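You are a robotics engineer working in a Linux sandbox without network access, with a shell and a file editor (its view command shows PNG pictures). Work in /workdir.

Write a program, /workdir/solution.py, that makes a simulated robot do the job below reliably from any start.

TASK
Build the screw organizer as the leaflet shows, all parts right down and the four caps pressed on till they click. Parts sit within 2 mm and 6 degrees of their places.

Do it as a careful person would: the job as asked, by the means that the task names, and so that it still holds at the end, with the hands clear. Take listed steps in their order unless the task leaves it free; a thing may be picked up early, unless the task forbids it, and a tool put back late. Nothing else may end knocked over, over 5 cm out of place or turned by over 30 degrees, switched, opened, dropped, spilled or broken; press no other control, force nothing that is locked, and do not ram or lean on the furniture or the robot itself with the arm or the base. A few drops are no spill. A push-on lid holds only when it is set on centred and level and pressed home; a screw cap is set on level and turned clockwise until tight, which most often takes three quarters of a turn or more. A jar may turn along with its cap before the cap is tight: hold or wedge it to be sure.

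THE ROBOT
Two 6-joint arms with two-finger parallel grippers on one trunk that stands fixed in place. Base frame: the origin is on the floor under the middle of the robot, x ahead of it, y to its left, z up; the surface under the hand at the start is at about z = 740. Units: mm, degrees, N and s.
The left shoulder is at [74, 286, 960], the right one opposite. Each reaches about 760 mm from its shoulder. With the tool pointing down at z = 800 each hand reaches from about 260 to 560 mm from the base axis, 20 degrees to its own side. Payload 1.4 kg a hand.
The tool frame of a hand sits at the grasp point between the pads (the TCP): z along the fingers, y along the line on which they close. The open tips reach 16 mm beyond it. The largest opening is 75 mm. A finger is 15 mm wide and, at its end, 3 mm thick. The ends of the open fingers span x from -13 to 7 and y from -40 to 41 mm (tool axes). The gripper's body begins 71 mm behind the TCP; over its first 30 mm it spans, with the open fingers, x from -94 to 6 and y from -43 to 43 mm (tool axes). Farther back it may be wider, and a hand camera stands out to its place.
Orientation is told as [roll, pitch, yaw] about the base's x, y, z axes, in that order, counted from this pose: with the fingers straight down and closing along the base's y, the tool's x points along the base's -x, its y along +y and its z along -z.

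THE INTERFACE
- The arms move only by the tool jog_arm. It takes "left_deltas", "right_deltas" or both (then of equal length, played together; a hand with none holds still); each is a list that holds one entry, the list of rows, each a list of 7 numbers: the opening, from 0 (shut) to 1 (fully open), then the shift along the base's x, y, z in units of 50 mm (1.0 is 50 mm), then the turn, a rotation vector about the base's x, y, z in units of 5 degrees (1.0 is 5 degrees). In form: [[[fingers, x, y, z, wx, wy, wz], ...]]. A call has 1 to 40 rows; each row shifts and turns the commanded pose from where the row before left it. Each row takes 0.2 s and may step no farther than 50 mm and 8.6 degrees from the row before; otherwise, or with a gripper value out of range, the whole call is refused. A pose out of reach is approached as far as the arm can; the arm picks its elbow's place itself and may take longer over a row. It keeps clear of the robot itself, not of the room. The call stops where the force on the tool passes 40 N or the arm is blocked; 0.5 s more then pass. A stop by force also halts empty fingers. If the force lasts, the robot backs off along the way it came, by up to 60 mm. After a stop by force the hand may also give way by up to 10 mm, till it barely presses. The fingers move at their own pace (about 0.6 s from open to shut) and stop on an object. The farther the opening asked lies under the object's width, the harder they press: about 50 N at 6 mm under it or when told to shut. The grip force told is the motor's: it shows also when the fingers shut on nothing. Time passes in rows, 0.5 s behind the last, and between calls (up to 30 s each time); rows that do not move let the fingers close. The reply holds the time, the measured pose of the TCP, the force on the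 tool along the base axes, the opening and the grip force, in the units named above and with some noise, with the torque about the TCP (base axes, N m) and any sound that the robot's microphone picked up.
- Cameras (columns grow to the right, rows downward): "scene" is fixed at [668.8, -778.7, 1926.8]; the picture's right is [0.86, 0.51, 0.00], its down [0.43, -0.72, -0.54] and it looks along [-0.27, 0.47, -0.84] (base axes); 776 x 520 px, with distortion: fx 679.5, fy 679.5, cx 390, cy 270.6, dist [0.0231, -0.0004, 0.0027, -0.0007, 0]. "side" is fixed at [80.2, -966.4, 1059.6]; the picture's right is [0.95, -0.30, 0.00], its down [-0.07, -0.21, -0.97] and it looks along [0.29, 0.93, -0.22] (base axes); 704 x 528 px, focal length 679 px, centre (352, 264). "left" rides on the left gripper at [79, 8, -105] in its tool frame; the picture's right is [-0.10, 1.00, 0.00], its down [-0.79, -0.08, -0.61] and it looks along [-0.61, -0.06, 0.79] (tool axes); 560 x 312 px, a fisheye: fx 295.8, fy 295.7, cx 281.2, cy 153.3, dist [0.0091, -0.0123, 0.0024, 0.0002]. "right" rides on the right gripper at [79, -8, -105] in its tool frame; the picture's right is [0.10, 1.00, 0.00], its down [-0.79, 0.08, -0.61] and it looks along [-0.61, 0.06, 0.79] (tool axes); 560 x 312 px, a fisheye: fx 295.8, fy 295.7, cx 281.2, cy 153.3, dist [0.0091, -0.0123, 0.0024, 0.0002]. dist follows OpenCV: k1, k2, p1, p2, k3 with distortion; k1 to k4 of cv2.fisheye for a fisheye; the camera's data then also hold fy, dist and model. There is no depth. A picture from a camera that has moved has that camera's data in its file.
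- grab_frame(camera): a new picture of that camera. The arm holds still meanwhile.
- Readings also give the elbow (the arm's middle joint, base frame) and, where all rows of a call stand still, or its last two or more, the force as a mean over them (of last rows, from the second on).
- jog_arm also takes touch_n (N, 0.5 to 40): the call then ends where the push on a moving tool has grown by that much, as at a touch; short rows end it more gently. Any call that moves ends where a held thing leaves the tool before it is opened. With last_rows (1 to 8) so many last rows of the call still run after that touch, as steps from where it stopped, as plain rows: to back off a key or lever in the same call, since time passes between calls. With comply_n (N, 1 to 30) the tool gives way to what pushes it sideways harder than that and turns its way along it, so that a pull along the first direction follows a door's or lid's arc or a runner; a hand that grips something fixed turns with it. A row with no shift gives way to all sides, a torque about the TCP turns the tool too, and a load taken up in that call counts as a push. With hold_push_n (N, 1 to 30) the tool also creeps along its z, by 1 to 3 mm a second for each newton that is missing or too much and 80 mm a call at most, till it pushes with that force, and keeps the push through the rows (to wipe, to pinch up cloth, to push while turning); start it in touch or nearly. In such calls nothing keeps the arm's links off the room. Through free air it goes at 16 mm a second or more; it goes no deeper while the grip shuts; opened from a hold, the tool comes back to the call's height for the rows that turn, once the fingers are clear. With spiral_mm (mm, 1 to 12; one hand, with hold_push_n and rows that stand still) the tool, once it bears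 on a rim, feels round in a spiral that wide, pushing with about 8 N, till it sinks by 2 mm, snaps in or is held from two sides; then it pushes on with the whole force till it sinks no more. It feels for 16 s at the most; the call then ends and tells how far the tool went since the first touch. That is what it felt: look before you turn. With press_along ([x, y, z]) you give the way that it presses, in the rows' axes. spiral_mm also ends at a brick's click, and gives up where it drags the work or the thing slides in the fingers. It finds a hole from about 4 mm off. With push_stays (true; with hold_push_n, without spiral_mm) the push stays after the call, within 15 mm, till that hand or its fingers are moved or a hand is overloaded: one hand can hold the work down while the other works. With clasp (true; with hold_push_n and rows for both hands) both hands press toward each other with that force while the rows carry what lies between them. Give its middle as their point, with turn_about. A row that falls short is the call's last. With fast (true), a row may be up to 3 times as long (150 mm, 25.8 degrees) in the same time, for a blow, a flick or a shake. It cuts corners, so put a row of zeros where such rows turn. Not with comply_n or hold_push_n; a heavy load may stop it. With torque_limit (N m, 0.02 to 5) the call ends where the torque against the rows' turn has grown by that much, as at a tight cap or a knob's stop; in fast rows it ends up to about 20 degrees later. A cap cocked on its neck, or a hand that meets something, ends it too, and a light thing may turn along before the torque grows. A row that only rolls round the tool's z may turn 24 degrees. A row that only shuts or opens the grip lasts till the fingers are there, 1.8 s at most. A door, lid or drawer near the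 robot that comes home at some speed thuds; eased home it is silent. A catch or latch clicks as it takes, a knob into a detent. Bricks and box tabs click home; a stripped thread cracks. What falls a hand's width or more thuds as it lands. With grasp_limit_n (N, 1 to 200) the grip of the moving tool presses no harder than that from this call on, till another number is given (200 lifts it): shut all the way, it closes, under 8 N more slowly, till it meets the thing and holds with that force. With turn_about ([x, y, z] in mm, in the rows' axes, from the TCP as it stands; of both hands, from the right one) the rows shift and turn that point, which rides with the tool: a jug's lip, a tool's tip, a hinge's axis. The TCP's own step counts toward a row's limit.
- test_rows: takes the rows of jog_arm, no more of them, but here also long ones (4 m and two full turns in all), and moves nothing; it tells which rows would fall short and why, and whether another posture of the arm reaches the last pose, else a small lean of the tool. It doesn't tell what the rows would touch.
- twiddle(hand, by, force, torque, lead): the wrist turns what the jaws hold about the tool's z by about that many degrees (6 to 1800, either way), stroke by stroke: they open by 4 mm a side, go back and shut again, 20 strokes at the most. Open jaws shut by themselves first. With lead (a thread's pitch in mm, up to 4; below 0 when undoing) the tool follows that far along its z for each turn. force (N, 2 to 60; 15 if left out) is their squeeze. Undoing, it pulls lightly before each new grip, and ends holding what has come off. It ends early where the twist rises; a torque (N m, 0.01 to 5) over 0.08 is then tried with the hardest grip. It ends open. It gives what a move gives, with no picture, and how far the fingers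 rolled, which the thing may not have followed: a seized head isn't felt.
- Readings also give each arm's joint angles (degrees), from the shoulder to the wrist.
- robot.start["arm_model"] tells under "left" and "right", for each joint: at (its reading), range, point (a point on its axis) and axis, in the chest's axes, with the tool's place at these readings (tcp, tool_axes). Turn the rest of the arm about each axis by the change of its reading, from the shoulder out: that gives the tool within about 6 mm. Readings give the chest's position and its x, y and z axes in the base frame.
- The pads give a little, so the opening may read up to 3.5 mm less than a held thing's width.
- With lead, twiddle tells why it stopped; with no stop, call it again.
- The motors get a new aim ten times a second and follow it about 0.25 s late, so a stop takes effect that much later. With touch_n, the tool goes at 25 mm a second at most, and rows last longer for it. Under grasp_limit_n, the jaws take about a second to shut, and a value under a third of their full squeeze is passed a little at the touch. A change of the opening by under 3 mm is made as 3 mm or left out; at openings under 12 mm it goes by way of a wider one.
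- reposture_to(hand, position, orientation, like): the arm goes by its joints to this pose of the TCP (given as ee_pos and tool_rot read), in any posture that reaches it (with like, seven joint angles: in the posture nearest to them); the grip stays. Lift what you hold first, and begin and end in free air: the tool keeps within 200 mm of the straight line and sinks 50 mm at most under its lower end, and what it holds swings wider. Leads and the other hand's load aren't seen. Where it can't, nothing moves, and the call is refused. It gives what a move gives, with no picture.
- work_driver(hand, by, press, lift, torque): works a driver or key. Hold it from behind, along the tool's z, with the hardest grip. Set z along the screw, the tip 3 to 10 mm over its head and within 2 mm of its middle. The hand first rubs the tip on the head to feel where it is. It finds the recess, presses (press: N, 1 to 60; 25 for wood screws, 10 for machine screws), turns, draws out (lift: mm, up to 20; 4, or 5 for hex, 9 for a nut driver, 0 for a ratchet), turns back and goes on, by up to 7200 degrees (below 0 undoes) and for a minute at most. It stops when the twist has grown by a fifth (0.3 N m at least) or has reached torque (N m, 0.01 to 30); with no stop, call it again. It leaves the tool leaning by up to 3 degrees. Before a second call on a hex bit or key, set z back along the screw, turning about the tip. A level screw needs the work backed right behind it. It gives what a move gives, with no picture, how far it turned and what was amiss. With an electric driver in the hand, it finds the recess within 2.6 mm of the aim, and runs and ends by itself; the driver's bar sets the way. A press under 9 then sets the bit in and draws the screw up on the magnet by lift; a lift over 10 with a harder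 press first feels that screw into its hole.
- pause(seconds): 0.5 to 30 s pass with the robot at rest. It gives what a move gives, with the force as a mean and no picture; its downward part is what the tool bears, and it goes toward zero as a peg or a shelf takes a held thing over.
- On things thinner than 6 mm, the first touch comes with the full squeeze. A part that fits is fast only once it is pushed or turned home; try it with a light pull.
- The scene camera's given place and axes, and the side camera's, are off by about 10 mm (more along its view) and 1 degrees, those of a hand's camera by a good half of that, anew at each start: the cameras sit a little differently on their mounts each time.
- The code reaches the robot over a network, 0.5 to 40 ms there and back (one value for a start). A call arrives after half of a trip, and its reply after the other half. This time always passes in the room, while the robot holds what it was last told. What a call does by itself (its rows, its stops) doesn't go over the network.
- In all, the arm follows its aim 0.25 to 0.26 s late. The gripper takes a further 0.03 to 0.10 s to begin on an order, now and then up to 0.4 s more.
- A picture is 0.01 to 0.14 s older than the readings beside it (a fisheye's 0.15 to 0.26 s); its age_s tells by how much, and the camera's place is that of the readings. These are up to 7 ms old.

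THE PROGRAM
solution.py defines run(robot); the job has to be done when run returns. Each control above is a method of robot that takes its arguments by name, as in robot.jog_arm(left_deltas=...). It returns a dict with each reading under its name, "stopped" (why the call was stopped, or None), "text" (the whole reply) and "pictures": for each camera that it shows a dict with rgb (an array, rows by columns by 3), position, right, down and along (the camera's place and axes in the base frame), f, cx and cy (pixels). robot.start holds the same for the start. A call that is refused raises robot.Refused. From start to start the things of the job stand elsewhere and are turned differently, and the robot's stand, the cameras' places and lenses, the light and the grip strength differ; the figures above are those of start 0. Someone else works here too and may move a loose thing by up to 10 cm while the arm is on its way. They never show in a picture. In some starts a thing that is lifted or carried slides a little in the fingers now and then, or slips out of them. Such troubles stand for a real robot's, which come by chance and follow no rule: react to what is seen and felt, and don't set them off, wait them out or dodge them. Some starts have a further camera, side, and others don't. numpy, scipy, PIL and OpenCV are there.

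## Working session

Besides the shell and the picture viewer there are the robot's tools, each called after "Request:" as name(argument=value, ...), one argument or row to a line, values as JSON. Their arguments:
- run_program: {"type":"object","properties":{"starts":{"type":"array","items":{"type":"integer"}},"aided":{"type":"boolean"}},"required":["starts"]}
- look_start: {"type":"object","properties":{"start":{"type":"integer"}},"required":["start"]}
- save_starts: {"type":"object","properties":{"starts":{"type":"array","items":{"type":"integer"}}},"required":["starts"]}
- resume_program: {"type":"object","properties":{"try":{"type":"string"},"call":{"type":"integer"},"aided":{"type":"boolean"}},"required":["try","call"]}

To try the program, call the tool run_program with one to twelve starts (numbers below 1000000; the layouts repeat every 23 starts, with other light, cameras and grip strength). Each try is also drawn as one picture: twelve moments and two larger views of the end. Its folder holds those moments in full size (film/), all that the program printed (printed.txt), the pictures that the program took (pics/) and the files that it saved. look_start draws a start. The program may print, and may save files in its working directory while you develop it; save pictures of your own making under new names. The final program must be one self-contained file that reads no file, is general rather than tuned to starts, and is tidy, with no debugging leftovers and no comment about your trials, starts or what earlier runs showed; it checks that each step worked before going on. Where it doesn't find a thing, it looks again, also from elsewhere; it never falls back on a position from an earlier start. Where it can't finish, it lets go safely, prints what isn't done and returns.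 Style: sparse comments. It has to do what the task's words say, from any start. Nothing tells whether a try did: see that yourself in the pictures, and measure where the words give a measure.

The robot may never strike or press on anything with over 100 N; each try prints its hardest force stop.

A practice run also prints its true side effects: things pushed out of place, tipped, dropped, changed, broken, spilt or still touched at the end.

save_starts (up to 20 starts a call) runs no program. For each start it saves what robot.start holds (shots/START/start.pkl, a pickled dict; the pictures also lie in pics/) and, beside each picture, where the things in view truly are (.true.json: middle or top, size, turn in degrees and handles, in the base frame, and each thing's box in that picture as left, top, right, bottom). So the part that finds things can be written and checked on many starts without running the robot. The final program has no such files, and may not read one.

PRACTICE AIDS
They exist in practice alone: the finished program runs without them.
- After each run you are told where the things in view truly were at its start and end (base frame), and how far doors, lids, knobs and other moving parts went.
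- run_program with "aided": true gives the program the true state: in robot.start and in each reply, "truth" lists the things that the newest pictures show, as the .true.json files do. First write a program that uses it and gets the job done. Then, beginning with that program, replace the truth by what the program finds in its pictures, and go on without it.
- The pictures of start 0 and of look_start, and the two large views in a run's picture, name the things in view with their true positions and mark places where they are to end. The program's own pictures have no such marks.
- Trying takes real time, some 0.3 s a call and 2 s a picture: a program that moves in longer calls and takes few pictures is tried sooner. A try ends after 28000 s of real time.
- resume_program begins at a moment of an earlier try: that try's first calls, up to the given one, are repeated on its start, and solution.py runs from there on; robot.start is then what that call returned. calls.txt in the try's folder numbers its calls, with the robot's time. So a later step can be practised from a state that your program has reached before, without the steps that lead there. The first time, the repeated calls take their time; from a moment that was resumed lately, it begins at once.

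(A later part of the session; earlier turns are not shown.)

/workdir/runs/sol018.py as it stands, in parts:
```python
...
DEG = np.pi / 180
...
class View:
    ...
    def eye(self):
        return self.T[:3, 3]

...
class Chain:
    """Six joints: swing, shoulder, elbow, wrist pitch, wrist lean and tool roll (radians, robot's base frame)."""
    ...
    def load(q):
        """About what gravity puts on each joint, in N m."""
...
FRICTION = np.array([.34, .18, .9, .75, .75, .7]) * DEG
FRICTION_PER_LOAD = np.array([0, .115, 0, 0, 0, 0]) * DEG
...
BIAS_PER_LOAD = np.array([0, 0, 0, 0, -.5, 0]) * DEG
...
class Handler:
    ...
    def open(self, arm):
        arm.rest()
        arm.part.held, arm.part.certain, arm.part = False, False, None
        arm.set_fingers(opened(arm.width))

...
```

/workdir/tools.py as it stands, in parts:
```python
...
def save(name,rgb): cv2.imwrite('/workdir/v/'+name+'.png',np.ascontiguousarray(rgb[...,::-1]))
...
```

```bash
cd /workdir; cat src/m_insert.py src/p_main.py; cat dev/full.py dev/log.py
```

```text
# ---------------------------------------------------------------- setting a part in

HOVER, DIP, WALL_SLOPE = 4, 5, 11


class Insertion:
    """Sets the part that an arm holds into a site, watched by its own camera and the other hand's."""

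    def __init__(self, handler, planner, arm, site):
        self.handler, self.scene, self.mover, self.arm, self.site = handler, handler.scene, handler.mover, arm, site
        self.part, self.kind = arm.part, arm.part.kind
        reach = planner.place(arm, self.kind, site, self.mover.room(), inv(squared(arm.grip, arm.planned))[None], np.array([arm.width]))
        arm.grip, arm.planned = arm.grip @ inv(reach.twins[0]), arm.planned @ inv(reach.twins[0])
        arm.take(arm.read)
        self.release, self.lean = reach.stances[0]
        keys = move(site, self.kind.keys)
        self.mates = [p for key in keys for p in self.scene.parts
                      if p.kind is self.kind.mate and p.site is not None and norm(p.site[:2, 3] - key[:2]) < 40]
        self.first = norm(move(self.scene.kit, keys) - arm.chain.root).argmin()
        self.cameras, self.grip = [arm], arm.grip

    def goal(self, height):
        """The part's pose at a height over the site, in line with its mates as they stand."""
        T = shift(Z, height) @ self.site
        if self.mates:
            keys = move(T, self.kind.keys)
            wanted = np.array([move(mate.T @ inv(mate.site), key) for mate, key in zip(self.mates, keys)])
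            swing = np.cross(unit(keys[-1] - keys[0]), unit(wanted[-1] - wanted[0]))
            T = nudge(T, np.r_[(wanted - keys).mean(0) * [1, 1, 0], swing * Z])
        return leaned(self.kind, T, self.lean)

    def crossing(self, rim):
        """The pose at a rim and which keys pass it. A wall goes in by one corner and leans on that post for room."""
        T, keys = self.goal(self.kind.rims[rim]), self.kind.keys
        if self.kind not in WALLS:
            return T, np.ones(len(keys), bool)
        k, side = (self.first + rim) % 2, np.sign(keys[self.first, 0])
        slope = turn(Y, side * WALL_SLOPE / norm(keys[1] - keys[0]) / DEG)
        return T @ shift(X, side * (-2, 1)[rim]) @ pose(keys[k]) @ slope @ pose(-keys[k]), np.arange(2) == k

    def tool_for(self, T):
        return T @ inv(self.arm.grip)

    def drift(self):
        """How the keys move for a radian of the shoulder."""
        arm = self.arm
        return slopes(lambda q: move(arm.model.tool(q) @ arm.grip, self.kind.keys).mean(1), arm.q)[:, 1]

    def hover(self, rim, aside):
        """The tool pose from which the shoulder alone dips the keys through a rim, and the errors against it."""
        arm, keys, way = self.arm, self.kind.keys, self.drift()
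        T, passing = self.crossing(rim)
        q = arm.model.solve(self.tool_for(pose(self.site[:3, :2] @ aside) @ T))
        tool = arm.model.tool(q + SHOULDER_JOINT * HOVER / way[2])
        allowed = 0.5 * self.kind.play * np.where(passing, 1, 2.5)[:, None]

        def errors(tools):
            off = move(tools @ arm.grip, keys) - move(tool @ arm.grip, keys)
            level = (off - off[..., 2:] * way / way[2]) @ self.site[:3, :2] / allowed
            return np.concatenate([level.reshape(off.shape[:-2] + (-1,)), off[..., 2] / 2,
                                   gap(tools, tool)[..., 3:] / (1.5 * DEG)], -1)

        return tool, errors

    def offset(self, rim):
        """Where the keys that pass a rim are against it, in the site's axes."""
        T, passing = self.crossing(rim)
        return (move(self.part.T, self.kind.keys) - move(T, self.kind.keys))[passing].mean(0) @ self.site[:3, :3]

    def height(self):
        return (self.kind.foot(self.part.T) - self.kind.foot(self.site))[2, 3]

    def bundle(self, views):
        arm, mates = self.arm, self.mates
        tool = views[0].T @ inv(arm.model.mount())
        self.part.T = tool @ arm.grip
        return Bundle([self.part] + mates, [tool[:3, 3]] + [m.kind.foot(m.site)[:3, 3] for m in mates],
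                      [tool @ squared(arm.grip, arm.planned)] + [m.site for m in mates],
                      [spread((0.8, 0.6, 0.8), (0.8, 1, 0.8), tool)] + [m.kind.slack(m.site) for m in mates],
                      views, self.scene.bodies(self.part, *mates))

    def doubt(self, views, rim):
        """How loosely some views would fix the keys against their places, measured by the play."""
        bundle, total = self.bundle(views), []
        cov = bundle.foresee()
        for k, key in enumerate(move(self.part.T, self.kind.keys)):
            K = bundle.change(0, key) - (bundle.change(1 + k, key) if self.mates else 0)
            K = self.site[:3, :3].T @ K[:3] / np.r_[self.kind.play, 1][:, None]
            total.append(np.trace(K @ cov @ K.T))
        return np.sqrt(np.average(total, weights=0.15 + self.crossing(rim)[1]))

    def post_watcher(self, rim):
        """Brings the other hand's camera to where it adds most to what the own one sees."""
        arm, other = self.arm, self.arm.other
        keys = move(self.part.T, self.kind.keys)[self.crossing(rim)[1]]
        spot, nearest = keys.mean(0), 140 + norm(keys - keys.mean(0)).max()
        q = arm.model.rough(np.array([arm.tool] + [self.tool_for(self.goal(h)) for h in (self.release, self.kind.rims[0] + 40)]))

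        def aim(hand, camera, bodies):
            L = lever(spot, camera[:3, 3])
            hand.lens.T, hand.lens.cov = camera, L @ spread(0.15, 0.1) @ L.T
            hand.lens.blockers = bodies
            return hand.lens

        def cost(q, cameras):
            to = cameras[:, :3, 3] - spot
            return norm(to) / 130 + (unit(to) @ unit(own.eye - spot)) ** 2 + 1.5 * RANDOM.random(len(q))

        own, other.asked = aim(arm, arm.tool @ arm.model.mount(), arm.bodies()), 0
        busy = np.concatenate(self.mover.cloud(arm, q), 1).reshape(-1, 3)
        bands = [(3, 25), (25, 60)] if self.kind is CAP else [(12, 40), (40, 75)]
        postures, cameras = map(np.concatenate, zip(*(
            self.mover.vantages(other, spot, (nearest, 420), band, cost, 20, busy) for band in bands)))
        doubts = np.array([self.doubt([own, aim(other, camera, arm.bodies() + other.bodies(posture))], rim)
                           for posture, camera in zip(postures, cameras)])
        note('  watcher', np.sort(doubts)[::10], len(doubts), 'own', self.doubt([own], rim).round(2))
        if any(self.mover.try_go(other, postures[k]) for k in np.argsort(doubts)[:6]):
            self.cameras = [arm, other]
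        elif len(self.cameras) == 1:
            self.cameras = [arm, *self.scene.mounts]

    def measure(self, afresh=False):
        """Finds the part in the hand and its mates in new pictures; afresh, it may have slid."""
        arm, views = self.arm, self.scene.shoot(*self.cameras)
        if not any(view.placed and view.fisheye for view in views):
            raise Trouble('the kit is not where it was')
        for again in (afresh, True):
            if again:
                self.handler.regrip(arm, views, 1.5, 2.5)
            qualities = self.bundle(views).fit()
            note('   bundle', qualities, gap(inv(arm.tool) @ self.part.T @ inv(arm.planned), np.eye(4)) / np.repeat([1, DEG], 3),
                 *[gap(m.T, m.site) / np.repeat([1, DEG], 3) for m in self.mates])
            if qualities[0] > 0.45:
                arm.grip = inv(arm.tool) @ self.part.T
                break
        else:
            arm.take(arm.read)
            arm.misses += 1
            raise Trouble(f'the {self.kind.name} is not seen in the hand')
        if norm(move(arm.grip, self.kind.keys) - move(self.grip, self.kind.keys)).max() > 9:
            raise Trouble(f'the {self.kind.name} has slid in the hand')

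    def line_up(self, rim, aside):
        for look in range(5):
            tool, errors = self.hover(rim, aside)
            note('  lineup', errors(self.arm.tool))
            if look and abs(errors(self.arm.tool)).max() < 1.2:
                return
            if apart(tool, self.arm.tool)[0] > 4:
                self.arm.line(tool, 25)
            self.arm.trim(errors, 6)
            self.measure()

    def pass_rim(self, rim):
        """Dips the keys through a rim. Each miss tells where the gap is not, and so where to try next."""
        arm, play = self.arm, self.kind.play
        gaps, odds, aside = RANDOM.standard_t(3, (400, 2)) * 0.4, np.ones(400), np.zeros(2)
        for attempt in range(6):
            self.line_up(rim, aside)
            for deeper in (0, 3):
                arm.dip(-(self.offset(rim)[2] + DIP + deeper) / self.drift()[2], False)
                felt = -self.offset(rim)[2]
                self.measure()
                note(' DIP', self.kind.name, rim, attempt, 'felt %.1f seen %.1f' % (felt, -self.offset(rim)[2]), self.offset(rim), aside)
                if self.offset(rim)[2] < -2.2:
                    return
            odds *= np.where((abs(gaps - self.offset(rim)[:2]) < 0.8 * play).all(1), 0.3, 1)
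            likely = (abs(gaps[:, None] - gaps) < 0.6 * play).all(2) @ odds
            aside = gaps[likely.argmax()]
            arm.dip((HOVER - self.offset(rim)[2]) / self.drift()[2], True)
            if attempt == 2:
                self.post_watcher(rim)
                self.measure(True)
        arm.misses += 1
        for mate in self.mates:
            mate.home = False
        raise Trouble(f'the {self.kind.name} does not go in')

    def seat(self):
        """Lowers the part and presses it home."""
        arm = self.arm
        if self.kind in WALLS:
            arm.line(self.tool_for(self.goal(EARLY)), 25, False)
        if self.release:
            return
        arm.line(self.tool_for(self.goal(-1.5)), 30, False)
        if self.kind is CAP and self.mates:
            self.handler.bear_down(arm, self.part, self.part.T[:3, 3], (6, 13, 19, 24, 28))
            return
        for force in (4, 9, 15):
            arm.press(-force * Z, arm.tool[:3, 3])
            felt, f = self.height(), arm.force
            self.measure()
            note(' PRESS', force, 'felt %.1f seen %.1f' % (felt, self.height()), f, False)
            if self.height() < 0.8:
                break
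        arm.rest(3)

    def run(self):
        arm, part, clicks = self.arm, self.part, self.arm.clicks
        self.mover.come(arm, self.tool_for(self.crossing(0)[0]), Z, 12)
        for rim in range(len(self.kind.rims)):
            if not rim or self.kind in WALLS:
                self.post_watcher(rim)
                self.measure(True)
            self.pass_rim(rim)
        self.seat()
        part.site, part.clicked = self.site, arm.clicks > clicks
        self.handler.open(arm)
        self.mover.leave(arm, upward(arm.tool))
        return self.scene.shoot(*self.cameras)


# ---------------------------------------------------------------- the job

PATIENCE = 10


class Builder:
    def __init__(self, robot):
        self.scene = Scene(robot)
        self.mover = Mover(self.scene)
        self.looker, self.planner = Looker(self.scene, self.mover), Planner(self.scene, self.mover)
        self.handler = Handler(self.scene, self.mover)
        self.part = self.site = None

    def open_sites(self, kind):
        return [site for site in kind.sites if not any(part.site is site for part in self.scene.parts)]

    def carry(self, part, site):
        """Takes a part to a site, through as many hands as it needs. Gives pictures of it as it was let go."""
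        for _ in range(5):
            holds, T = self.planner.holds(part, site)
            if not part.held:
                self.handler.pick(holds[0], part, T)
            elif len(holds) > 1:
                self.handler.hand_over(*holds[:2], self.planner.meetings(part.kind, *holds[:2], 6))
            else:
                return Insertion(self.handler, self.planner, holds[0].arm, site).run()
        raise Trouble(f'the {part.kind.name} does not come to lie right in the hand')

    def locate(self, part, views):
        """Finds a part that was let go in or over its site. Gives how high its keys stand."""
        kind, site, others, views = part.kind, part.site, self.scene.bodies(part), list(views)
        rise = max(part.T[2, 3] - site[2, 3], 0)
        middle = shift(Z, -rise / 2) @ part.T
        for look in range(4):
            if look or not views:
                views += self.looker.close_up(part, views) or self.scene.shoot(*self.scene.mounts)
            home = refit(part.solid, site, kind.foot(site), kind.slack(site), views, others)
            free = refit(part.solid, middle, middle, spread((0.8, 0.8, 1 + rise / 2), 2), views, others, 2)
            fit = free if free.score > home.score + 0.06 * home.count else home
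            note(' LOCATE', 'home', gap(home.T, site) / np.repeat([1, DEG], 3), 'q %.2f n %d s %.0f' % (home.quality, home.count, home.score),
                 'free', gap(free.T, site) / np.repeat([1, DEG], 3), 'q %.2f n %d s %.0f' % (free.quality, free.count, free.score))
            if fit.quality > 0.5 and fit.count > 50:
                break
        off = move(fit.T, kind.keys) - move(site, kind.keys)
        if fit.quality < 0.4 or norm(off[:, :2]).max() > 6 or fit.T[2, 2] < 0.96:
            part.site, part.certain = None, False
            raise Trouble(f'the {kind.name} is not in its place')
        part.T, part.certain = fit.T, True
        return off[:, 2]

    def finish(self, part, views=()):
        """Checks a part that was let go in its site, and pushes it down until it is home."""
        snaps = part.kind is CAP
        for force in (22, 28, 32, None) if snaps else (5, 10, 18, None):
            if snaps and part.clicked:
                note(' FINAL', '[0]')
                part.T, part.home = part.site, True
                return
            rises = self.locate(part, views)
            if rises.max() < (1.5 if force is None else -np.inf if snaps else 1):
                note(' FINAL', gap(part.T, part.site) / np.repeat([1, DEG], 3))
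                part.home = True
                return
            if force:
                along = np.clip((rises - rises.mean()) @ part.kind.keys[:, 0] / 8, -40, 40) * bool(part.kind.stock)
                spot = move(part.T, np.array([along, 0, part.solid.high[2]]))
                views = self.handler.push(*self.planner.poke(part, spot, rises.mean()), part, rises.mean(), force)
        part.site = None
        raise Trouble(f'the {part.kind.name} does not go down')

    def next_job(self):
        """The part to work on and where it is to go, or None when all are home."""
        parts = self.scene.parts
        if self.part is not None and self.part.held:
            return self.part, self.site
        for part in parts:
            if part.site is not None and not part.home:
                return part, part.site
        for kind in ORDER:
            sites = self.open_sites(kind)
            if sites:
                cap = kind in (POST, LONG_DIVIDER) and self.planner.walled_in()
                if cap:
                    return cap, self.planner.free_hole(cap)
                loose = [part for part in parts if part.kind is kind and part.site is None and part.T is not None]
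                if not loose:
                    raise Trouble(f'no {kind.name} is found')
                return self.planner.jobs(kind, loose, sites)[0]

    def step(self):
        """Deals with one more part; tells whether there was one."""
        self.scene.follow_kit()
        job = self.next_job()
        if job is None:
            return False
        part, site = self.part, self.site = job
        views = self.carry(part, site) if part.site is None else []
        if any(site is hole for hole in CAP_HOLDER):
            self.locate(part, views)
            part.site = None
        else:
            self.finish(part, views)
        self.part = None
        return True

    def get_clear(self):
        """Notes what the hands have lost and raises them off the work."""
        for arm in self.scene.arms:
            if arm.part is not None:
                arm.rest()
                if arm.opening < arm.width - GIVE:
                    arm.part.held, arm.part.T, arm.part = False, None, None
        if all(arm.part is self.part is not None for arm in self.scene.arms):
            self.handler.open(self.scene.arms[0])
        for arm in self.scene.arms:
            if arm.part is not None:
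                arm.part.held = True
            if self.mover.spare(arm, arm.q[None], NOBODY)[0] < 0:
                self.mover.leave(arm, upward(arm.tool))
            if arm.part is None and self.mover.spare(arm, arm.q[None])[0] < -15:
                arm.line(self.mover.clear(arm, arm.tool, -arm.tool[:3, 2], BACK_OFF))

    def take_stock(self):
        """Finds out where the kit and all loose parts are."""
        scene = self.scene
        if not scene.mounts and not scene.find_kit():
            for arm in scene.arms:
                self.mover.park(arm)
            raise Trouble('the kit is not found')
        self.get_clear()
        scene.follow_kit()
        for part in scene.parts:
            if part.T is not None and not part.certain and not part.held and part.site is None:
                part.views = []
                self.looker.inspect(part)
        if any(part.T is None for part in scene.parts):
            self.looker.find_missing()

    def build(self):
        troubles = collections.Counter()
        while max(troubles.values(), default=0) < PATIENCE:
            try:
                self.take_stock()
                while self.step():
                    pass
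                return
            except (Trouble, self.scene.robot.Refused) as trouble:
                note('TROUBLE', trouble)
                print('Trying again:', trouble)
                troubles[sum(part.home for part in self.scene.parts)] += 1
                if self.part is not None:
                    self.part.fails += 1

    def withdraw(self):
        """Sets down what is still held and takes both hands away."""
        for _ in range(4):
            try:
                self.get_clear()
                for arm in self.scene.arms:
                    if arm.part is not None:
                        self.handler.put_down(arm, self.planner.resting_place(arm))
                for arm in self.scene.arms:
                    self.mover.park(arm)
                return
            except (Trouble, self.scene.robot.Refused) as trouble:
                print('Withdrawing:', trouble)


def run(robot):
    builder = Builder(robot)
    builder.build()
    builder.withdraw()
    left = collections.Counter(part.kind.name for part in builder.scene.parts if not part.home)
    if left:
        print('Not in place:', ', '.join(f'{count} x {name}' for name, count in left.items()))
    else:
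        print('The organizer is built.')
import os, traceback
def save_state(b, robot, name):
    sc=b.scene
    def site(s,kind):
        return None if s is None else [k for k,t in enumerate(kind.sites+CAP_HOLDER) if t is s][0]
    st=dict(parts=[(p.T,site(p.site,p.kind),p.held,p.fails,p.certain,p.home,p.clicked) for p in sc.parts],mounts=sc.mounts,slid=sc.slid,start=robot.start,
            job=None if b.part is None else (sc.parts.index(b.part),site(b.site,b.part.kind)),
            arms=[(dict(x=a.model.x,P=a.model.P,kit=a.model.kit),{k:v for k,v in vars(a).items() if k not in('robot','chain','lens','model','part','other')},
                   None if a.part is None else sc.parts.index(a.part)) for a in sc.arms], n=robot.n)
    pickle.dump(st,open(name,'wb'))
def load_state(b, st):
    sc=b.scene; sc.mounts=st['mounts']; sc.slid=st['slid']
    for p,(T,k,p.held,p.fails,p.certain,p.home,p.clicked) in zip(sc.parts,st['parts']):
        p.T=T; p.site=None if k is None else (p.kind.sites+CAP_HOLDER)[k]
    if st['job']: b.part=sc.parts[st['job'][0]]; b.site=(b.part.kind.sites+CAP_HOLDER)[st['job'][1]]
    for a,(m,d,k) in zip(sc.arms,st['arms']):
        vars(a.model).update(m); vars(a).update(d); a.part=None if k is None else sc.parts[k]
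def run(robot):
    robot=Logged(robot); st=None
    if RESUME:
        st=pickle.load(open(RESUME,'rb')); robot.start=st['start']; robot.n=st['n']
    b=Builder(robot); t0=_time.time(); robot.deadline=t0+60*MINUTES
    seq=PLANS.get(int(os.getcwd().split('start')[-1].split('_')[0])) if 'start' in os.getcwd() else globals().get('SEQ')
    if seq:
        full=b.open_sites; seq=[(ORDER['plxwsc'.index(g[0])],[int(c) for c in g[1:]]) for g in seq.split()]
        def staged(kind):
            for k,idx in seq:
                left=[s for s in full(k) if any(s is k.sites[i] for i in idx)]
                if left: return left if k is kind else []
            return []
        b.open_sites=staged
    def mark(word):
        save_state(b,robot,'state%d.pkl'%robot.n)
        note('===',word,sum(p.home for p in b.scene.parts),'call',robot.n,'t',getattr(robot,'t',0),'real %.0f cpu %.0f'%(_time.time()-t0,_time.process_time()))
    step=b.step
    def logged_step():
        mark('step'); return step()
    b.step=logged_step
    try:
        if st: load_state(b,st)
        b.build(); b.withdraw()
    except TimeUp: note('time is up')
    except Exception: note(traceback.format_exc()); print(traceback.format_exc()[-300:])
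    finally:
        mark('end'); print('home',sum(p.home for p in b.scene.parts)); robot.dump()
import pickle, time as _time
class TimeUp(BaseException): pass
class Logged:
    deadline=1e99
    def __init__(self, robot):
        self._r=robot; self.start=robot.start; self.Refused=robot.Refused; self.calls=[]; self.n=0
    def __getattr__(self, name):
        f=getattr(self._r,name)
        def call(**kw):
            if _time.time()>self.deadline: raise TimeUp
            try: r=f(**kw)
            except self.Refused as e:
                self.calls.append((name,kw,e)); raise
            self.calls.append((name,kw,r)); self.n+=1
            if 'time_s' in r: self.t=r['time_s']
            return r
        return call
    def dump(self):
        def slim(r):
            if isinstance(r,Exception): return RuntimeError(str(r))
            r=dict(r)
            if r.get('pictures'): r['pictures']={k:{**p,'rgb':cv2.imencode('.png',np.ascontiguousarray(p['rgb']))[1]} for k,p in r['pictures'].items()}
            return r
        pickle.dump((self.start,[(n,k,slim(r)) for n,k,r in self.calls]),open('log.pkl','wb'))
_LOG=open('dev.txt','a',buffering=1)
def note(*a):
    with np.printoptions(precision=2,suppress=True,linewidth=200): print(*a,file=_LOG)
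```

```bash
cd /workdir; cat dev/ctl2.py | head -80; wc -l runs/018_start*/dev.txt; head -5 runs/018_start0/dev.txt; cat t74.py; cat summ.py
```

```text
import os, traceback
def run(robot):
    robot=Logged(robot); s=int(os.getcwd().split('start')[-1].split('_')[0]); robot.deadline=_time.time()+60*MINUTES
    try: ctl(robot,s)
    except TimeUp: pass
    except Exception: note(traceback.format_exc())
    robot.dump()
def ctl(robot,s):
    sc=Scene(robot); rng=np.random.default_rng(s)
    for a in sc.arms: a.asked=0; a.travel([parked(a)])
    arm=sc.arms[s%2]; kit=arm.model.kit
    def posture(far):
        while True:
            p=np.array([rng.uniform(300,600),arm.side*rng.uniform(20,330),rng.uniform(880,930)])
            way=unit(np.array([rng.uniform(-.3,1.2),rng.uniform(-.7,.7),-1]))
            T=inv(kit)@frame(rng.normal(size=3)*[1,1,0],way,p); q=arm.model.solve(T); bend=(q[2]-KINK)/DEG
            if arm.chain.room(q)>5 and (22<bend<42 if far else bend>45) and min(x[...,2].min() for x in arm.points(q,75))>115: return q
    for k in range(100):
        q=posture(k%3==2); arm.travel([q])
        for j in range(24):
            v=rng.choice([1,1,2,3,6]); before=arm.read; way=np.where(abs(before-q)>1.5*DEG,np.sign(q-before),rng.choice([-1,1],6))*(rng.random(6)<[.6,.4,.4,.6,.6,.6])
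            ex=rng.uniform(*{1:(0,1.6),2:(0,1),3:(0,2),6:(-.3,.7)}[v],6)*DEG
            mid=before+arm._lead(before,0); push=before+arm._lead(before,way)+way*ex; end=mid+way*ex*{1:.3,2:.55,3:.2,6:.8}[v]
            read=arm.send({1:[push,end],2:[push,push,end],3:[push,mid-way*.4*DEG,end],6:[push]*6+[end]}[v]); arm.take(read,[read])
            note('PULSE',v,*way,*(ex/DEG).round(3),*((read-before)/DEG).round(3),*(before/DEG).round(1))
   397 runs/018_start0/dev.txt
   403 runs/018_start1/dev.txt
   409 runs/018_start3/dev.txt
   402 runs/018_start4/dev.txt
  1611 total
    travel left [-0.07  0.15 -0.13  0.08  0.02  0.12] [ 0.02 -0.22 -0.1  -0.02 -0.01 -0.04]
    travel right [ 0.02 -0.14  0.54 -0.04  0.09 -0.19] [-0.01 -0.13 -0.14  0.01 -0.03  0.06]
    travel left [ 0.04 -0.27  0.69 -0.34 -0.22 -0.32] [ 0.01 -0.13 -0.29  0.08  0.06  0.06]
PULSE 1 0.0 0.0 -0.0 -1.0 1.0 0.0 0.841 0.496 0.777 1.423 1.494 0.572 0.07 -0.035 0.017 -0.028 0.506 -0.073 -7.9 33.9 84.8 38.1 29.4 95.7
PULSE 6 1.0 1.0 -0.0 -1.0 0.0 1.0 0.533 0.487 -0.061 0.576 -0.241 0.036 0.49 0.724 -0.01 -0.025 -0.032 0.319 -7.9 33.9 84.8 38.1 29.9 95.6
from env import *
R=np.load('t73.npy')
for j in (1,3,4,5):
    r=R[R[:,2]==j]; p=r[:,3]==1; w=r[:,4]; S=np.eye(8)[r[:,0].astype(int)]
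    A=np.c_[S*w[:,None],np.ones(len(r)),r[:,5],w*abs(r[:,5])*(j==1)]; ok=~p&(abs(r[:,6])<4)
    x=np.linalg.lstsq(A[ok],r[ok,6],rcond=None)[0]; ex=(r[:,6]-A@x)*w; y=r[:,7]*w
    print('J%d'%(j+1),x, 'move sd by size',[ '%.2f(%.2f)'%(ex[m].mean(),ex[m].std()) for m in [ok&(abs(r[:,7])>a)&(abs(r[:,7])<b) for a,b in ((.5,1),(1,2),(2,4),(4,10),(10,200))] if m.sum()>5])
    for a,b in zip((-2,-.2,0,.15,.3,.45,.6,.9,1.3),(-.2,0,.15,.3,.45,.6,.9,1.3,3)):
        m=p&(ex>a)&(ex<=b)
        if m.sum()>4: print('   ex %.2f n %3d  moved %.2f sd %.2f'%(ex[m].mean(),m.sum(),y[m].mean(),y[m].std()),np.percentile(y[m],(10,25,50,75,90)))
import sys,re,glob
for d in sorted(glob.glob('runs/%s*'%sys.argv[1])):
    L=open(d+'/dev.txt').read().split('\n'); print('##',d)
    steps=[]; cur=None
    for l in L:
        if l.startswith('==='): cur=[l]; steps.append(cur)
        elif cur: cur.append(l)
    for st in steps:
        h=st[0].split(); txt='\n'.join(st)
        kind=re.findall(r'^holds (\D+)[-\d.]+ (.*)',txt,re.M)
        arms=''.join(a[0] for a in re.findall(r"'(left|right)'",kind[0][1])) if kind else ''
        dips=' '.join('%s:%s'%(r,s) for r,s in re.findall(r'DIP \D+(\d) \d felt \S+ seen (\S+)',txt))
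        pr=' '.join('%s>%s%s'%(f,s,'!' if c=='True' else '') for f,s,c in re.findall(r'PRESS (\d+) felt \S+ seen (\S+) \[.*\] (\w+)',txt))
        fin=' '.join(re.findall(r'FINAL \[(.*)\]',txt)); fin=' '.join('%.1f'%float(x) for x in fin.split())
        tr='; '.join(re.findall(r'TROUBLE (.*)',txt)+re.findall(r'^\S*(?:Error|Trouble).*',txt,re.M))
        short=len(sys.argv)>2 and not tr and dips.count(':')<5 and h[1]!='end'
        if not short: print(h[2],'c'+h[4],'t%.0f'%float(h[6]),'r'+h[8],(kind[0][0].strip() if kind else ''),arms,'T%d'%txt.count('  trim'),'D',dips,'P',pr,'F',fin,tr[:150])
```

```bash
cd /workdir; cat > t75.py <<'E'
import numpy as np,glob
np.set_printoptions(precision=2,suppress=True,linewidth=200)
R=[]
for k,f in enumerate(sorted(glob.glob('runs/018_start*/dev.txt'))):
    for l in open(f):
        if l.startswith('PULSE'): R.append([k]+[float(x) for x in l.split()[1:]])
R=np.array(R); print(R.shape); np.save('t75.npy',R)
s,v,way,ex,mv,q=R[:,0],R[:,1],R[:,2:8],R[:,8:14],R[:,14:20],R[:,20:26]
for j in range(6):
    print('J%d'%(j+1),'idle sd',mv[way[:,j]==0,j].std().round(3), 'p90', np.percentile(abs(mv[way[:,j]==0,j]),90))
    for vv in (1,2,3,6):
        m=(v==vv)&(way[:,j]!=0); y=mv[m,j]*way[m,j]; e=ex[m,j]
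        # per (start,way) offsets
        g=(s[m]*2+(way[m,j]>0)).astype(int); ok=y>0.06
        A=np.c_[np.eye(8)[g],e]; 
        hi=e>np.percentile(e,45)
        x=np.linalg.lstsq(A[hi],y[hi],rcond=None)[0]; off=x[:8]/x[8]
        e2=e+off[g]
        out=[]
        for a,b in ((-.1,.1),(.1,.2),(.2,.35),(.35,.55),(.55,.9)):
            k=(e2*x[8]>a)&(e2*x[8]<=b)
            if k.sum()>4: out.append('%.2f:%.2f±%.2f'%((e2*x[8])[k].mean(),y[k].mean(),(y[k]-(e2*x[8])[k]).std()))
        print('  v%d n%3d slope %.2f'%(vv,m.sum(),x[8]),'off',off,' '.join(out))
E
python t75.py
```

```text
(1537, 26)
J1 idle sd 0.064 p90 0.1
  v1 n373 slope 0.58 off [-0.25 -0.34 -0.44 -0.39 -0.53 -0.37 -0.35 -0.6 ] -0.00:0.10±0.08 0.16:0.17±0.06 0.28:0.28±0.09 0.45:0.45±0.11 0.64:0.64±0.11
  v2 n176 slope 0.89 off [-0.1  -0.1  -0.22 -0.23 -0.31 -0.27 -0.18 -0.26] -0.00:0.11±0.09 0.14:0.18±0.06 0.25:0.27±0.08 0.45:0.44±0.10 0.65:0.65±0.11
  v3 n158 slope 0.37 off [-0.33 -0.36 -0.29 -0.4  -0.31 -0.43 -0.22 -0.49] 0.01:0.03±0.07 0.15:0.15±0.09 0.28:0.28±0.08 0.45:0.43±0.09 0.59:0.61±0.14
  v6 n203 slope 0.95 off [-0.04 -0.06 -0.07 -0.07 -0.17  0.01 -0.02 -0.14] 0.01:0.08±0.09 0.17:0.18±0.10 0.29:0.26±0.10 0.45:0.45±0.09 0.60:0.64±0.07
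J2 idle sd 0.051 p90 0.068
  v1 n241 slope 0.35 off [-0.5  -0.24 -0.64 -0.68 -0.28 -0.74 -0.5  -0.94] -0.00:0.05±0.09 0.15:0.13±0.17 0.26:0.26±0.22 0.41:0.46±0.27
  v2 n126 slope 0.67 off [ 0.21  0.26  0.04 -0.3   0.15 -0.09  0.05 -0.48] 0.03:0.08±0.12 0.14:0.11±0.12 0.28:0.20±0.22 0.44:0.42±0.27 0.68:0.68±0.32
  v3 n112 slope 0.42 off [-0.7  -0.67 -0.8  -0.87 -0.77 -0.83 -0.83 -1.  ] 0.01:0.04±0.07 0.16:0.14±0.21 0.28:0.27±0.22 0.42:0.45±0.33
  v6 n120 slope 0.68 off [ 0.17  0.36 -0.13 -0.07  0.26  0.28 -0.12 -0.12] 0.02:0.04±0.07 0.15:0.09±0.13 0.26:0.19±0.21 0.42:0.48±0.29 0.59:0.53±0.26
J3 idle sd 0.167 p90 0.125
  v1 n223 slope 0.75 off [-0.53 -0.83 -0.93 -0.7  -0.62 -0.3  -0.61 -0.63] 0.01:0.06±0.19 0.13:0.06±0.07 0.28:0.23±0.23 0.45:0.47±0.36 0.65:0.63±0.33
  v2 n152 slope 0.56 off [ 0.77  0.2  -0.23  0.26 -0.32  1.16  0.17  0.4 ] -0.00:0.27±0.36 0.14:0.10±0.16 0.28:0.19±0.25 0.45:0.34±0.33 0.69:0.66±0.39
  v3 n110 slope 0.55 off [-0.47 -0.81 -1.12 -0.27 -0.88 -0.66 -0.73 -0.52] -0.00:0.07±0.10 0.15:0.14±0.30 0.28:0.22±0.31 0.45:0.52±0.33 0.64:0.55±0.39
  v6 n151 slope 0.92 off [ 0.15 -0.12 -0.04  0.14 -0.07 -0.09 -0.06 -0.05] 0.01:0.16±0.19 0.15:0.15±0.21 0.28:0.24±0.37 0.44:0.45±0.30 0.61:0.64±0.36
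J4 idle sd 0.079 p90 0.099
  v1 n352 slope 0.47 off [-0.67 -0.37 -0.42 -0.73 -0.31 -0.33 -0.6  -0.64] -0.00:0.08±0.15 0.15:0.11±0.12 0.27:0.27±0.18 0.44:0.44±0.25 0.58:0.53±0.27
  v2 n189 slope 0.60 off [-0.19 -0.12 -0.02 -0.21  0.13  0.05 -0.16 -0.18] 0.01:0.12±0.14 0.14:0.17±0.18 0.27:0.26±0.19 0.44:0.47±0.24 0.61:0.48±0.24
  v3 n158 slope 0.38 off [-1.1  -0.49 -0.41 -0.72 -0.68 -0.77 -0.76 -0.69] 0.01:0.06±0.11 0.15:0.11±0.10 0.27:0.28±0.21 0.43:0.43±0.19
  v6 n196 slope 0.63 off [ 0.    0.18  0.16 -0.17  0.08  0.21  0.05 -0.07] -0.00:0.03±0.12 0.15:0.10±0.13 0.27:0.28±0.23 0.45:0.43±0.29
J5 idle sd 0.033 p90 0.054399999999999976
  v1 n363 slope 0.41 off [-0.34 -0.42 -0.5  -0.33 -0.39 -0.29 -0.27 -0.4 ] -0.01:0.03±0.06 0.15:0.15±0.10 0.27:0.27±0.11 0.43:0.43±0.13
  v2 n193 slope 0.80 off [-0.15 -0.17 -0.2  -0.18 -0.19 -0.07 -0.07 -0.28] 0.00:0.12±0.11 0.15:0.16±0.12 0.28:0.28±0.12 0.46:0.45±0.15 0.61:0.61±0.13
  v3 n153 slope 0.48 off [-0.69 -0.76 -0.84 -0.78 -0.75 -0.84 -0.58 -0.65] -0.01:0.08±0.07 0.15:0.15±0.09 0.27:0.27±0.11 0.45:0.45±0.11 0.60:0.61±0.13
  v6 n201 slope 0.88 off [-0.07 -0.07 -0.13 -0.07 -0.09  0.   -0.01 -0.1 ] -0.00:0.07±0.11 0.14:0.17±0.15 0.26:0.26±0.14 0.45:0.44±0.15
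J6 idle sd 0.034 p90 0.05689999999999998
  v1 n363 slope 0.45 off [-0.27 -0.22 -0.28 -0.32 -0.4  -0.56 -0.38 -0.5 ] -0.00:0.05±0.07 0.15:0.13±0.07 0.27:0.27±0.13 0.44:0.45±0.11 0.57:0.56±0.08
  v2 n179 slope 0.83 off [-0.14 -0.14  0.01 -0.19 -0.16 -0.25 -0.14 -0.31] 0.01:0.10±0.09 0.15:0.23±0.15 0.27:0.28±0.12 0.47:0.46±0.12 0.62:0.63±0.14
  v3 n160 slope 0.41 off [-0.54 -0.35 -0.32 -0.59 -0.45 -0.43 -0.57 -0.46] 0.01:0.04±0.07 0.16:0.14±0.11 0.27:0.27±0.12 0.45:0.44±0.10 0.59:0.61±0.10
  v6 n213 slope 1.05 off [ 0.02  0.05 -0.02 -0.04 -0.14 -0.04 -0.07 -0.15] 0.01:0.09±0.10 0.15:0.18±0.13 0.28:0.28±0.15 0.45:0.44±0.15 0.63:0.64±0.19
```

```bash
cd /workdir; cat > t76.py <<'E'
from env import *
from scipy.optimize import least_squares
R=np.load('t75.npy'); s,v,way,ex,mv,q=R[:,0].astype(int),R[:,1].astype(int),R[:,2:8],R[:,8:14],R[:,14:20],R[:,20:26]
grp=np.r_[0,np.cumsum(abs(np.diff(q,axis=0)).max(1)>6)]
# recover actual commanded lead: need bias/friction at the time -> from log: use aims? approximate by the printed bias
B=[]
for f in sorted(glob.glob('runs/018_start*/dev.txt')):
    b=None
    for l in open(f):
        if 'travel' in l: b=np.array(l.split('[')[2].strip(' ]\n').split(),float)
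        if l.startswith('PULSE'): B.append(b)
B=np.array(B); load=Chain.load(q*DEG)
for j in range(6):
    m=(way[:,j]!=0)&(v!=3); w=way[m,j]; y=mv[m,j]*w; L=load[m,j]; vi=np.searchsorted([1,2,6],v[m])
    lead=B[m,j]+BIAS_PER_LOAD[j]/DEG*L+w*(FRICTION[j]/DEG+FRICTION_PER_LOAD[j]/DEG*abs(L)+ex[m,j])
    def model(x):
        e=(lead-x[0:4][s[m]]-x[8]*L)*w-x[4:8][s[m]]-x[9]*abs(L)-np.r_[x[10:12],0][vi]
        return np.logaddexp(0,e*x[12:15][vi]*12)/12,e*x[12:15][vi]
    x0=np.r_[[0]*4,[.5]*4,0,0,.3,.1,.5,.8,1]
    r=least_squares(lambda x:np.r_[model(x)[0]-y,0.01*(x-x0)],x0,loss='soft_l1',f_scale=.2); x=r.x; res=y-model(x)[0]; p=model(x)[1]
    print('J%d'%(j+1),'bias',x[:4],'%.3f/Nm'%x[8],'fric',x[4:8],'%.3f/Nm'%x[9],'extra',x[10:12],'yield',x[12:15],'load %.1f'%L.mean())
    ok=(p>.12)&(p<.6); print('   sd',[res[ok&(vi==k)].std().round(3) for k in range(3)])
    g=grp[m]; i=np.flatnonzero(p>.1); same=[];opp=[]
    for a in range(len(i)):
        for b in range(a+1,min(a+4,len(i))):
            if g[i[a]]==g[i[b]]: (same if w[i[a]]==w[i[b]] else opp).append((res[i[a]],res[i[b]]))
    print('   corr same %.2f opp %.2f'%(np.corrcoef(np.array(same).T)[0,1],np.corrcoef(np.array(opp).T)[0,1]))
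E
sed -i '1a import glob' t76.py; python t76.py
```

```text
J1 bias [ 0.01 -0.   -0.03  0.03] -0.000/Nm fric [0.36 0.45 0.46 0.45] -0.000/Nm extra [0.24 0.05] yield [0.54 0.8  0.96] load 0.0
   sd [np.float64(0.099), np.float64(0.085), np.float64(0.095)]
   corr same 0.11 opp -0.15
J2 bias [-0.03 -0.02  0.04  0.05] -0.020/Nm fric [-0.25  0.04 -0.14  0.12] 0.150/Nm extra [0.79 0.18] yield [0.67 1.06 0.81] load 10.4
   sd [np.float64(0.198), np.float64(0.216), np.float64(0.266)]
   corr same 0.12 opp -0.07
J3 bias [0.34 0.27 0.25 0.25] -0.081/Nm fric [-0.25 -0.04 -0.29 -0.15] 0.184/Nm extra [0.76 0.23] yield [0.89 1.2  0.92] load 5.9
   sd [np.float64(0.311), np.float64(0.297), np.float64(0.282)]
   corr same 0.09 opp 0.03
J4 bias [-0.05  0.03  0.02 -0.01] -0.035/Nm fric [0.71 0.74 0.58 0.78] 0.240/Nm extra [0.5  0.08] yield [0.51 0.69 0.81] load 0.5
   sd [np.float64(0.185), np.float64(0.178), np.float64(0.226)]
   corr same 0.01 opp -0.13
J5 bias [ 0.05 -0.01 -0.03  0.  ] -0.403/Nm fric [0.67 0.69 0.59 0.65] 0.713/Nm extra [0.45 0.04] yield [0.5  0.71 0.87] load 0.0
   sd [np.float64(0.093), np.float64(0.115), np.float64(0.138)]
   corr same 0.08 opp 0.05
J6 bias [-0.   -0.   -0.01  0.03] 0.000/Nm fric [0.66 0.68 0.79 0.79] 0.000/Nm extra [0.4  0.08] yield [0.49 0.78 1.01] load 0.0
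   sd [np.float64(0.108), np.float64(0.121), np.float64(0.143)]
   corr same 0.05 opp 0.12
```

```bash
cd /workdir; cat edit.py env.py t41.py; cat rp.py; cat t57.py
```

```text
def sub(name,old,new,count=1):
    p='/workdir/src/'+name+'.py'; s=open(p).read()
    assert s.count(old)>=1,(name,old[:70],'missing'); assert count!=1 or s.count(old)==1,(name,old[:70],s.count(old))
    open(p,'w').write(s.replace(old,new))
def between(name,a,b,new):
    p='/workdir/src/'+name+'.py'; s=open(p).read()
    assert s.count(a)==1,(name,a,s.count(a)); i=s.index(a); j=s.index(b,i+len(a)) if b else len(s)
    open(p,'w').write(s[:i]+new+s[j:])
import os; os.environ['OMP_NUM_THREADS']='1'; os.environ['OPENBLAS_NUM_THREADS']='1'
import time,glob,sys
from tools import *
for f in sorted(glob.glob('/workdir/src/*.py')): exec(compile(open(f).read(),f,'exec'))
np.set_printoptions(precision=2,suppress=True,linewidth=170)
def kitc(s):
    t=truth(s); w=[o['centre'] for o in t if 'wall' in o['name'] or 'divider' in o['name']]
    C={0:(395,-120),9:(395,30),14:(395,30),17:(395,-20),2:(445,30),8:(445,30),3:(445,-70),6:(445,-70),11:(445,-20),13:(445,-20),21:(445,-120),7:(545,-220),10:(545,-220),20:(545,-220),22:(545,-120)}
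    return np.array(C.get(s%23,(495,30)),float)
def kitT(s): return pose([*kitc(s),740])
def overlay(v,B,k=2,others=[],im=None):
    if im is None: im=cv2.resize(np.clip(v.smooth*1.3,0,255).astype(np.uint8),None,fx=k,fy=k,interpolation=cv2.INTER_CUBIC)
    o=Outline(v,B,others,v.eye,2,1.5)
    t,w=o.match(np.zeros(6),0.8)
    for u,ww in zip(o.pixels,w):
        cv2.circle(im,tuple(np.round(((u+.5)*k-.5)*16).astype(int)),8,(0,255,0) if ww>.5 else (255,0,255),-1,cv2.LINE_AA,4)
    return im
def rp(f):
    p=json.load(open(f[:-4]+'.json')); p['rgb']=cv2.imread(f)[...,::-1].copy(); return p
class Fake:
    Refused=RuntimeError
    def __init__(s,start): s.start=start
class Replay:
    Refused=RuntimeError
    def __init__(s,folder,check=True):
        s.start,s.calls=pickle.load(open(folder+'/log.pkl','rb')); s.n=0; s.t=0
    def __getattr__(s,name):
        def call(**kw):
            n,k,r=s.calls[s.n]; s.n+=1
            assert n==name,(n,name,s.n)
            if isinstance(r,Exception): raise r
            r=dict(r); s.t=r.get('time_s',s.t)
            if r.get('pictures'): r['pictures']={k:{**p,'rgb':cv2.imdecode(p['rgb'],1)} for k,p in r['pictures'].items()}
            return r
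        return call
VERB=[True]
def note(*a):
    if VERB[0]: print(*a)
SOLIDS={k.name:k.solid for k in ORDER}; SOLIDS.update({'F%d'%s:FINGER_SEEN[s] for s in SIGNS}); SOLIDS['P']=PALM; SOLIDS.update({'L%d'%i:s for i,s in enumerate(LINKS)})
KINDS={k.name:k for k in ORDER}
class Rec:
    def __init__(s,folder):
        folder='/workdir/runs/'+folder; s.start,s.calls=pickle.load(open(folder+'/log.pkl','rb')); s.fits=pickle.load(open(folder+'/fits.pkl','rb'))
    def view(s,d):
        p=s.calls[d['call']][2]['pictures'][d['name']]; v=View({**p,'rgb':cv2.imdecode(p['rgb'],1)})
        v.T=d['T']; v.cast=d['cast']; v.robot=[Body(SOLIDS[n],T) for n,T in d['robot']]; return v
    def get(s,f): return [s.view(d) for d in f['views']], KIT+[Body(SOLIDS[n],T) for n,T in f['others']]
    def show(s,f,T=None,k=2,crop=None):
        views,others=s.get(f); ims=[]
        for v in views:
            b=Body(SOLIDS[f['kind']],f['fit'] if T is None else T); im=overlay(v,[b],k,others)
            if crop:
                c=v.project(b.T[:3,3][None])[0]; x,y=np.clip(c-np.array(crop)/2,0,v.size-crop).astype(int); im=im[y*k:(y+crop[1])*k,x*k:(x+crop[0])*k]
            ims.append(im)
        return ims
from t38 import *
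for s in (map(int,sys.argv[1:]) if sys.argv[1:] else range(23)):
    sc=world(s); b=Builder(Fake(load(s))); b.scene=sc; mv=b.mover=Mover(sc); pl=b.planner=Planner(sc,mv); t0=time.time(); out=''; last=None
    log=[]; note=lambda *a:log.append(a)
    import __main__,env; env.note=note
    while True:
        try: job=b.next_job()
        except Trouble as e: out+=' ?'; break
        if job is None: break
        part,site=job; out+=' |'*(part.kind is not last); last=part.kind
        try:
            holds,T=pl.holds(part,site); out+=' '+''.join(h.arm.hand[0] for h in holds)+'%.0f'%float(log[-1][2])
            lean=apart(inv(part.T)@T,part.kind.twins)[1].min(); out+='/%d'%round(lean)*bool(lean>1)
        except Trouble as e: out+=' X%s'%part.T[:2,3].round()
        part.T=site
        if any(site is h for h in CAP_HOLDER): out+='H'
        else: part.site=site; part.home=True
    print(s,out,'%.0fs'%(time.time()-t0),flush=True)
"""Replay helper: G, rob = prepare('014_start59'); hook things; go()."""
import os,sys,pickle; os.environ['OMP_NUM_THREADS']='1'; os.environ['OPENBLAS_NUM_THREADS']='1'
import numpy as np, cv2
np.set_printoptions(precision=2,suppress=True,linewidth=190)
class Done(BaseException): pass
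class Replay:
    Refused=RuntimeError
    def __init__(s,folder,last):
        s.start,s.calls=pickle.load(open(folder+'/log.pkl','rb')); s.n=0; s.last=min(last,len(s.calls))
    def __getattr__(s,name):
        def call(**kw):
            if s.n>=s.last: raise Done
            n,k,r=s.calls[s.n]; s.n+=1
            assert n==name,(n,name,s.n)
            if isinstance(r,Exception): raise r
            r=dict(r)
            if r.get('pictures'): r['pictures']={k:{**p,'rgb':cv2.imdecode(p['rgb'],1)} for k,p in r['pictures'].items()}
            return r
        return call
def prepare(name,last=10**9):
    folder='/workdir/runs/'+name; src=open('/workdir/runs/sol%s.py'%name[:3]).read()
    d='/tmp/rp%d_%s'%(os.getpid(),name); os.makedirs(d,exist_ok=True); os.chdir(d)
    G={'__name__':'sol'}; exec(compile(src,'sol','exec'),G); rob=Replay(folder,last)
    G['Logged'].dump=lambda s:None; G['save_state']=lambda *a:None
    def go():
        try: G['run'](rob)
        except Done: pass
    return G,rob,go
from t38 import *
import env
cases=[(4,175,188),(6,158,228),(7,133,263),(7,173,343),(10,171,238),(19,161,294),(22,154,174),(22,146,303)]
def dense(backs,step=1.5):
    K=Kind('p',POST.solid,POST.twins,[],[], [],None,[12],POST.keys,POST.play)
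    pad = np.insert(grid(np.arange(-29, 7, 2), np.arange(-13, 16, 2)), 1, 0, 1)
    pad = pad[FINGER[1].holds(pad + 0.5 * Y)]
    out=[]
    for axis in (X,Y,-X,-Y):
        ways = move(turn(axis, np.arange(0, 360, step)), np.roll(axis, 1)[None])[:, 0]
        G = np.array([(way, anchor - back * way) for anchor in grid([0],[0],(33,29,24,16,8,0,-8,-15,-19)) for way in ways for back in backs])
        G = frame(axis, G[:, 0], G[:, 1])
        area = np.min([K.solid.holds(move(G, pad + s * (24 / 2 - 0.5) * Y)).sum(1) for s in SIGNS], 0) * 4
        ok=(area>=30)& (move(inv(G), K.solid.corners)[..., 2].min(1) > -52)
        out.append((G[ok],area[ok]))
    return [np.concatenate(c) for c in zip(*out)]
for backs in ((0,7),(0,7,12),(0,7,12,17)):
  G,area=dense(backs); print(backs,len(G))
  for s,x,y in cases:
    sc=world(s); mv=Mover(sc)
    p=min(sc.parts,key=lambda p:norm(p.T[:2,3]-[x,y])); room=mv.room(p)
    env.LEAFLET_X=200; room=Room(sc.bodies(p),sc.kit,sc.slid)
    txt=''
    for arm in sc.arms:
        tools=p.T@G; i=np.flatnonzero((abs(tools[:,2,1])<.42)&(tools[:,2,2]<.05))
        q=arm.model.rough(tools[i]); free=arm.chain.room(q); i,q=i[free>2],q[free>2]
        if not len(i): txt+=' %s -'%arm.hand; continue
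        f,h,l=arm.points(q,np.full(len(q),40.))
        tight=room.above(f,2); body=room.above(h,5); lim=room.above(l,18)-10
        sc_=np.where((tight>.5)&(lim>3),body,-99); k=sc_.argmax()
        txt+=' %s body %.1f (n>3: %d) tilt %.0f area %d tcp %s'%(arm.hand,sc_[k],(sc_>3).sum(),np.degrees(np.arccos(-tools[i[k],2,2])),area[i[k]],G[i[k],:3,3].round())
    print(' ',s,p.T[:3,3].round(),txt)
```

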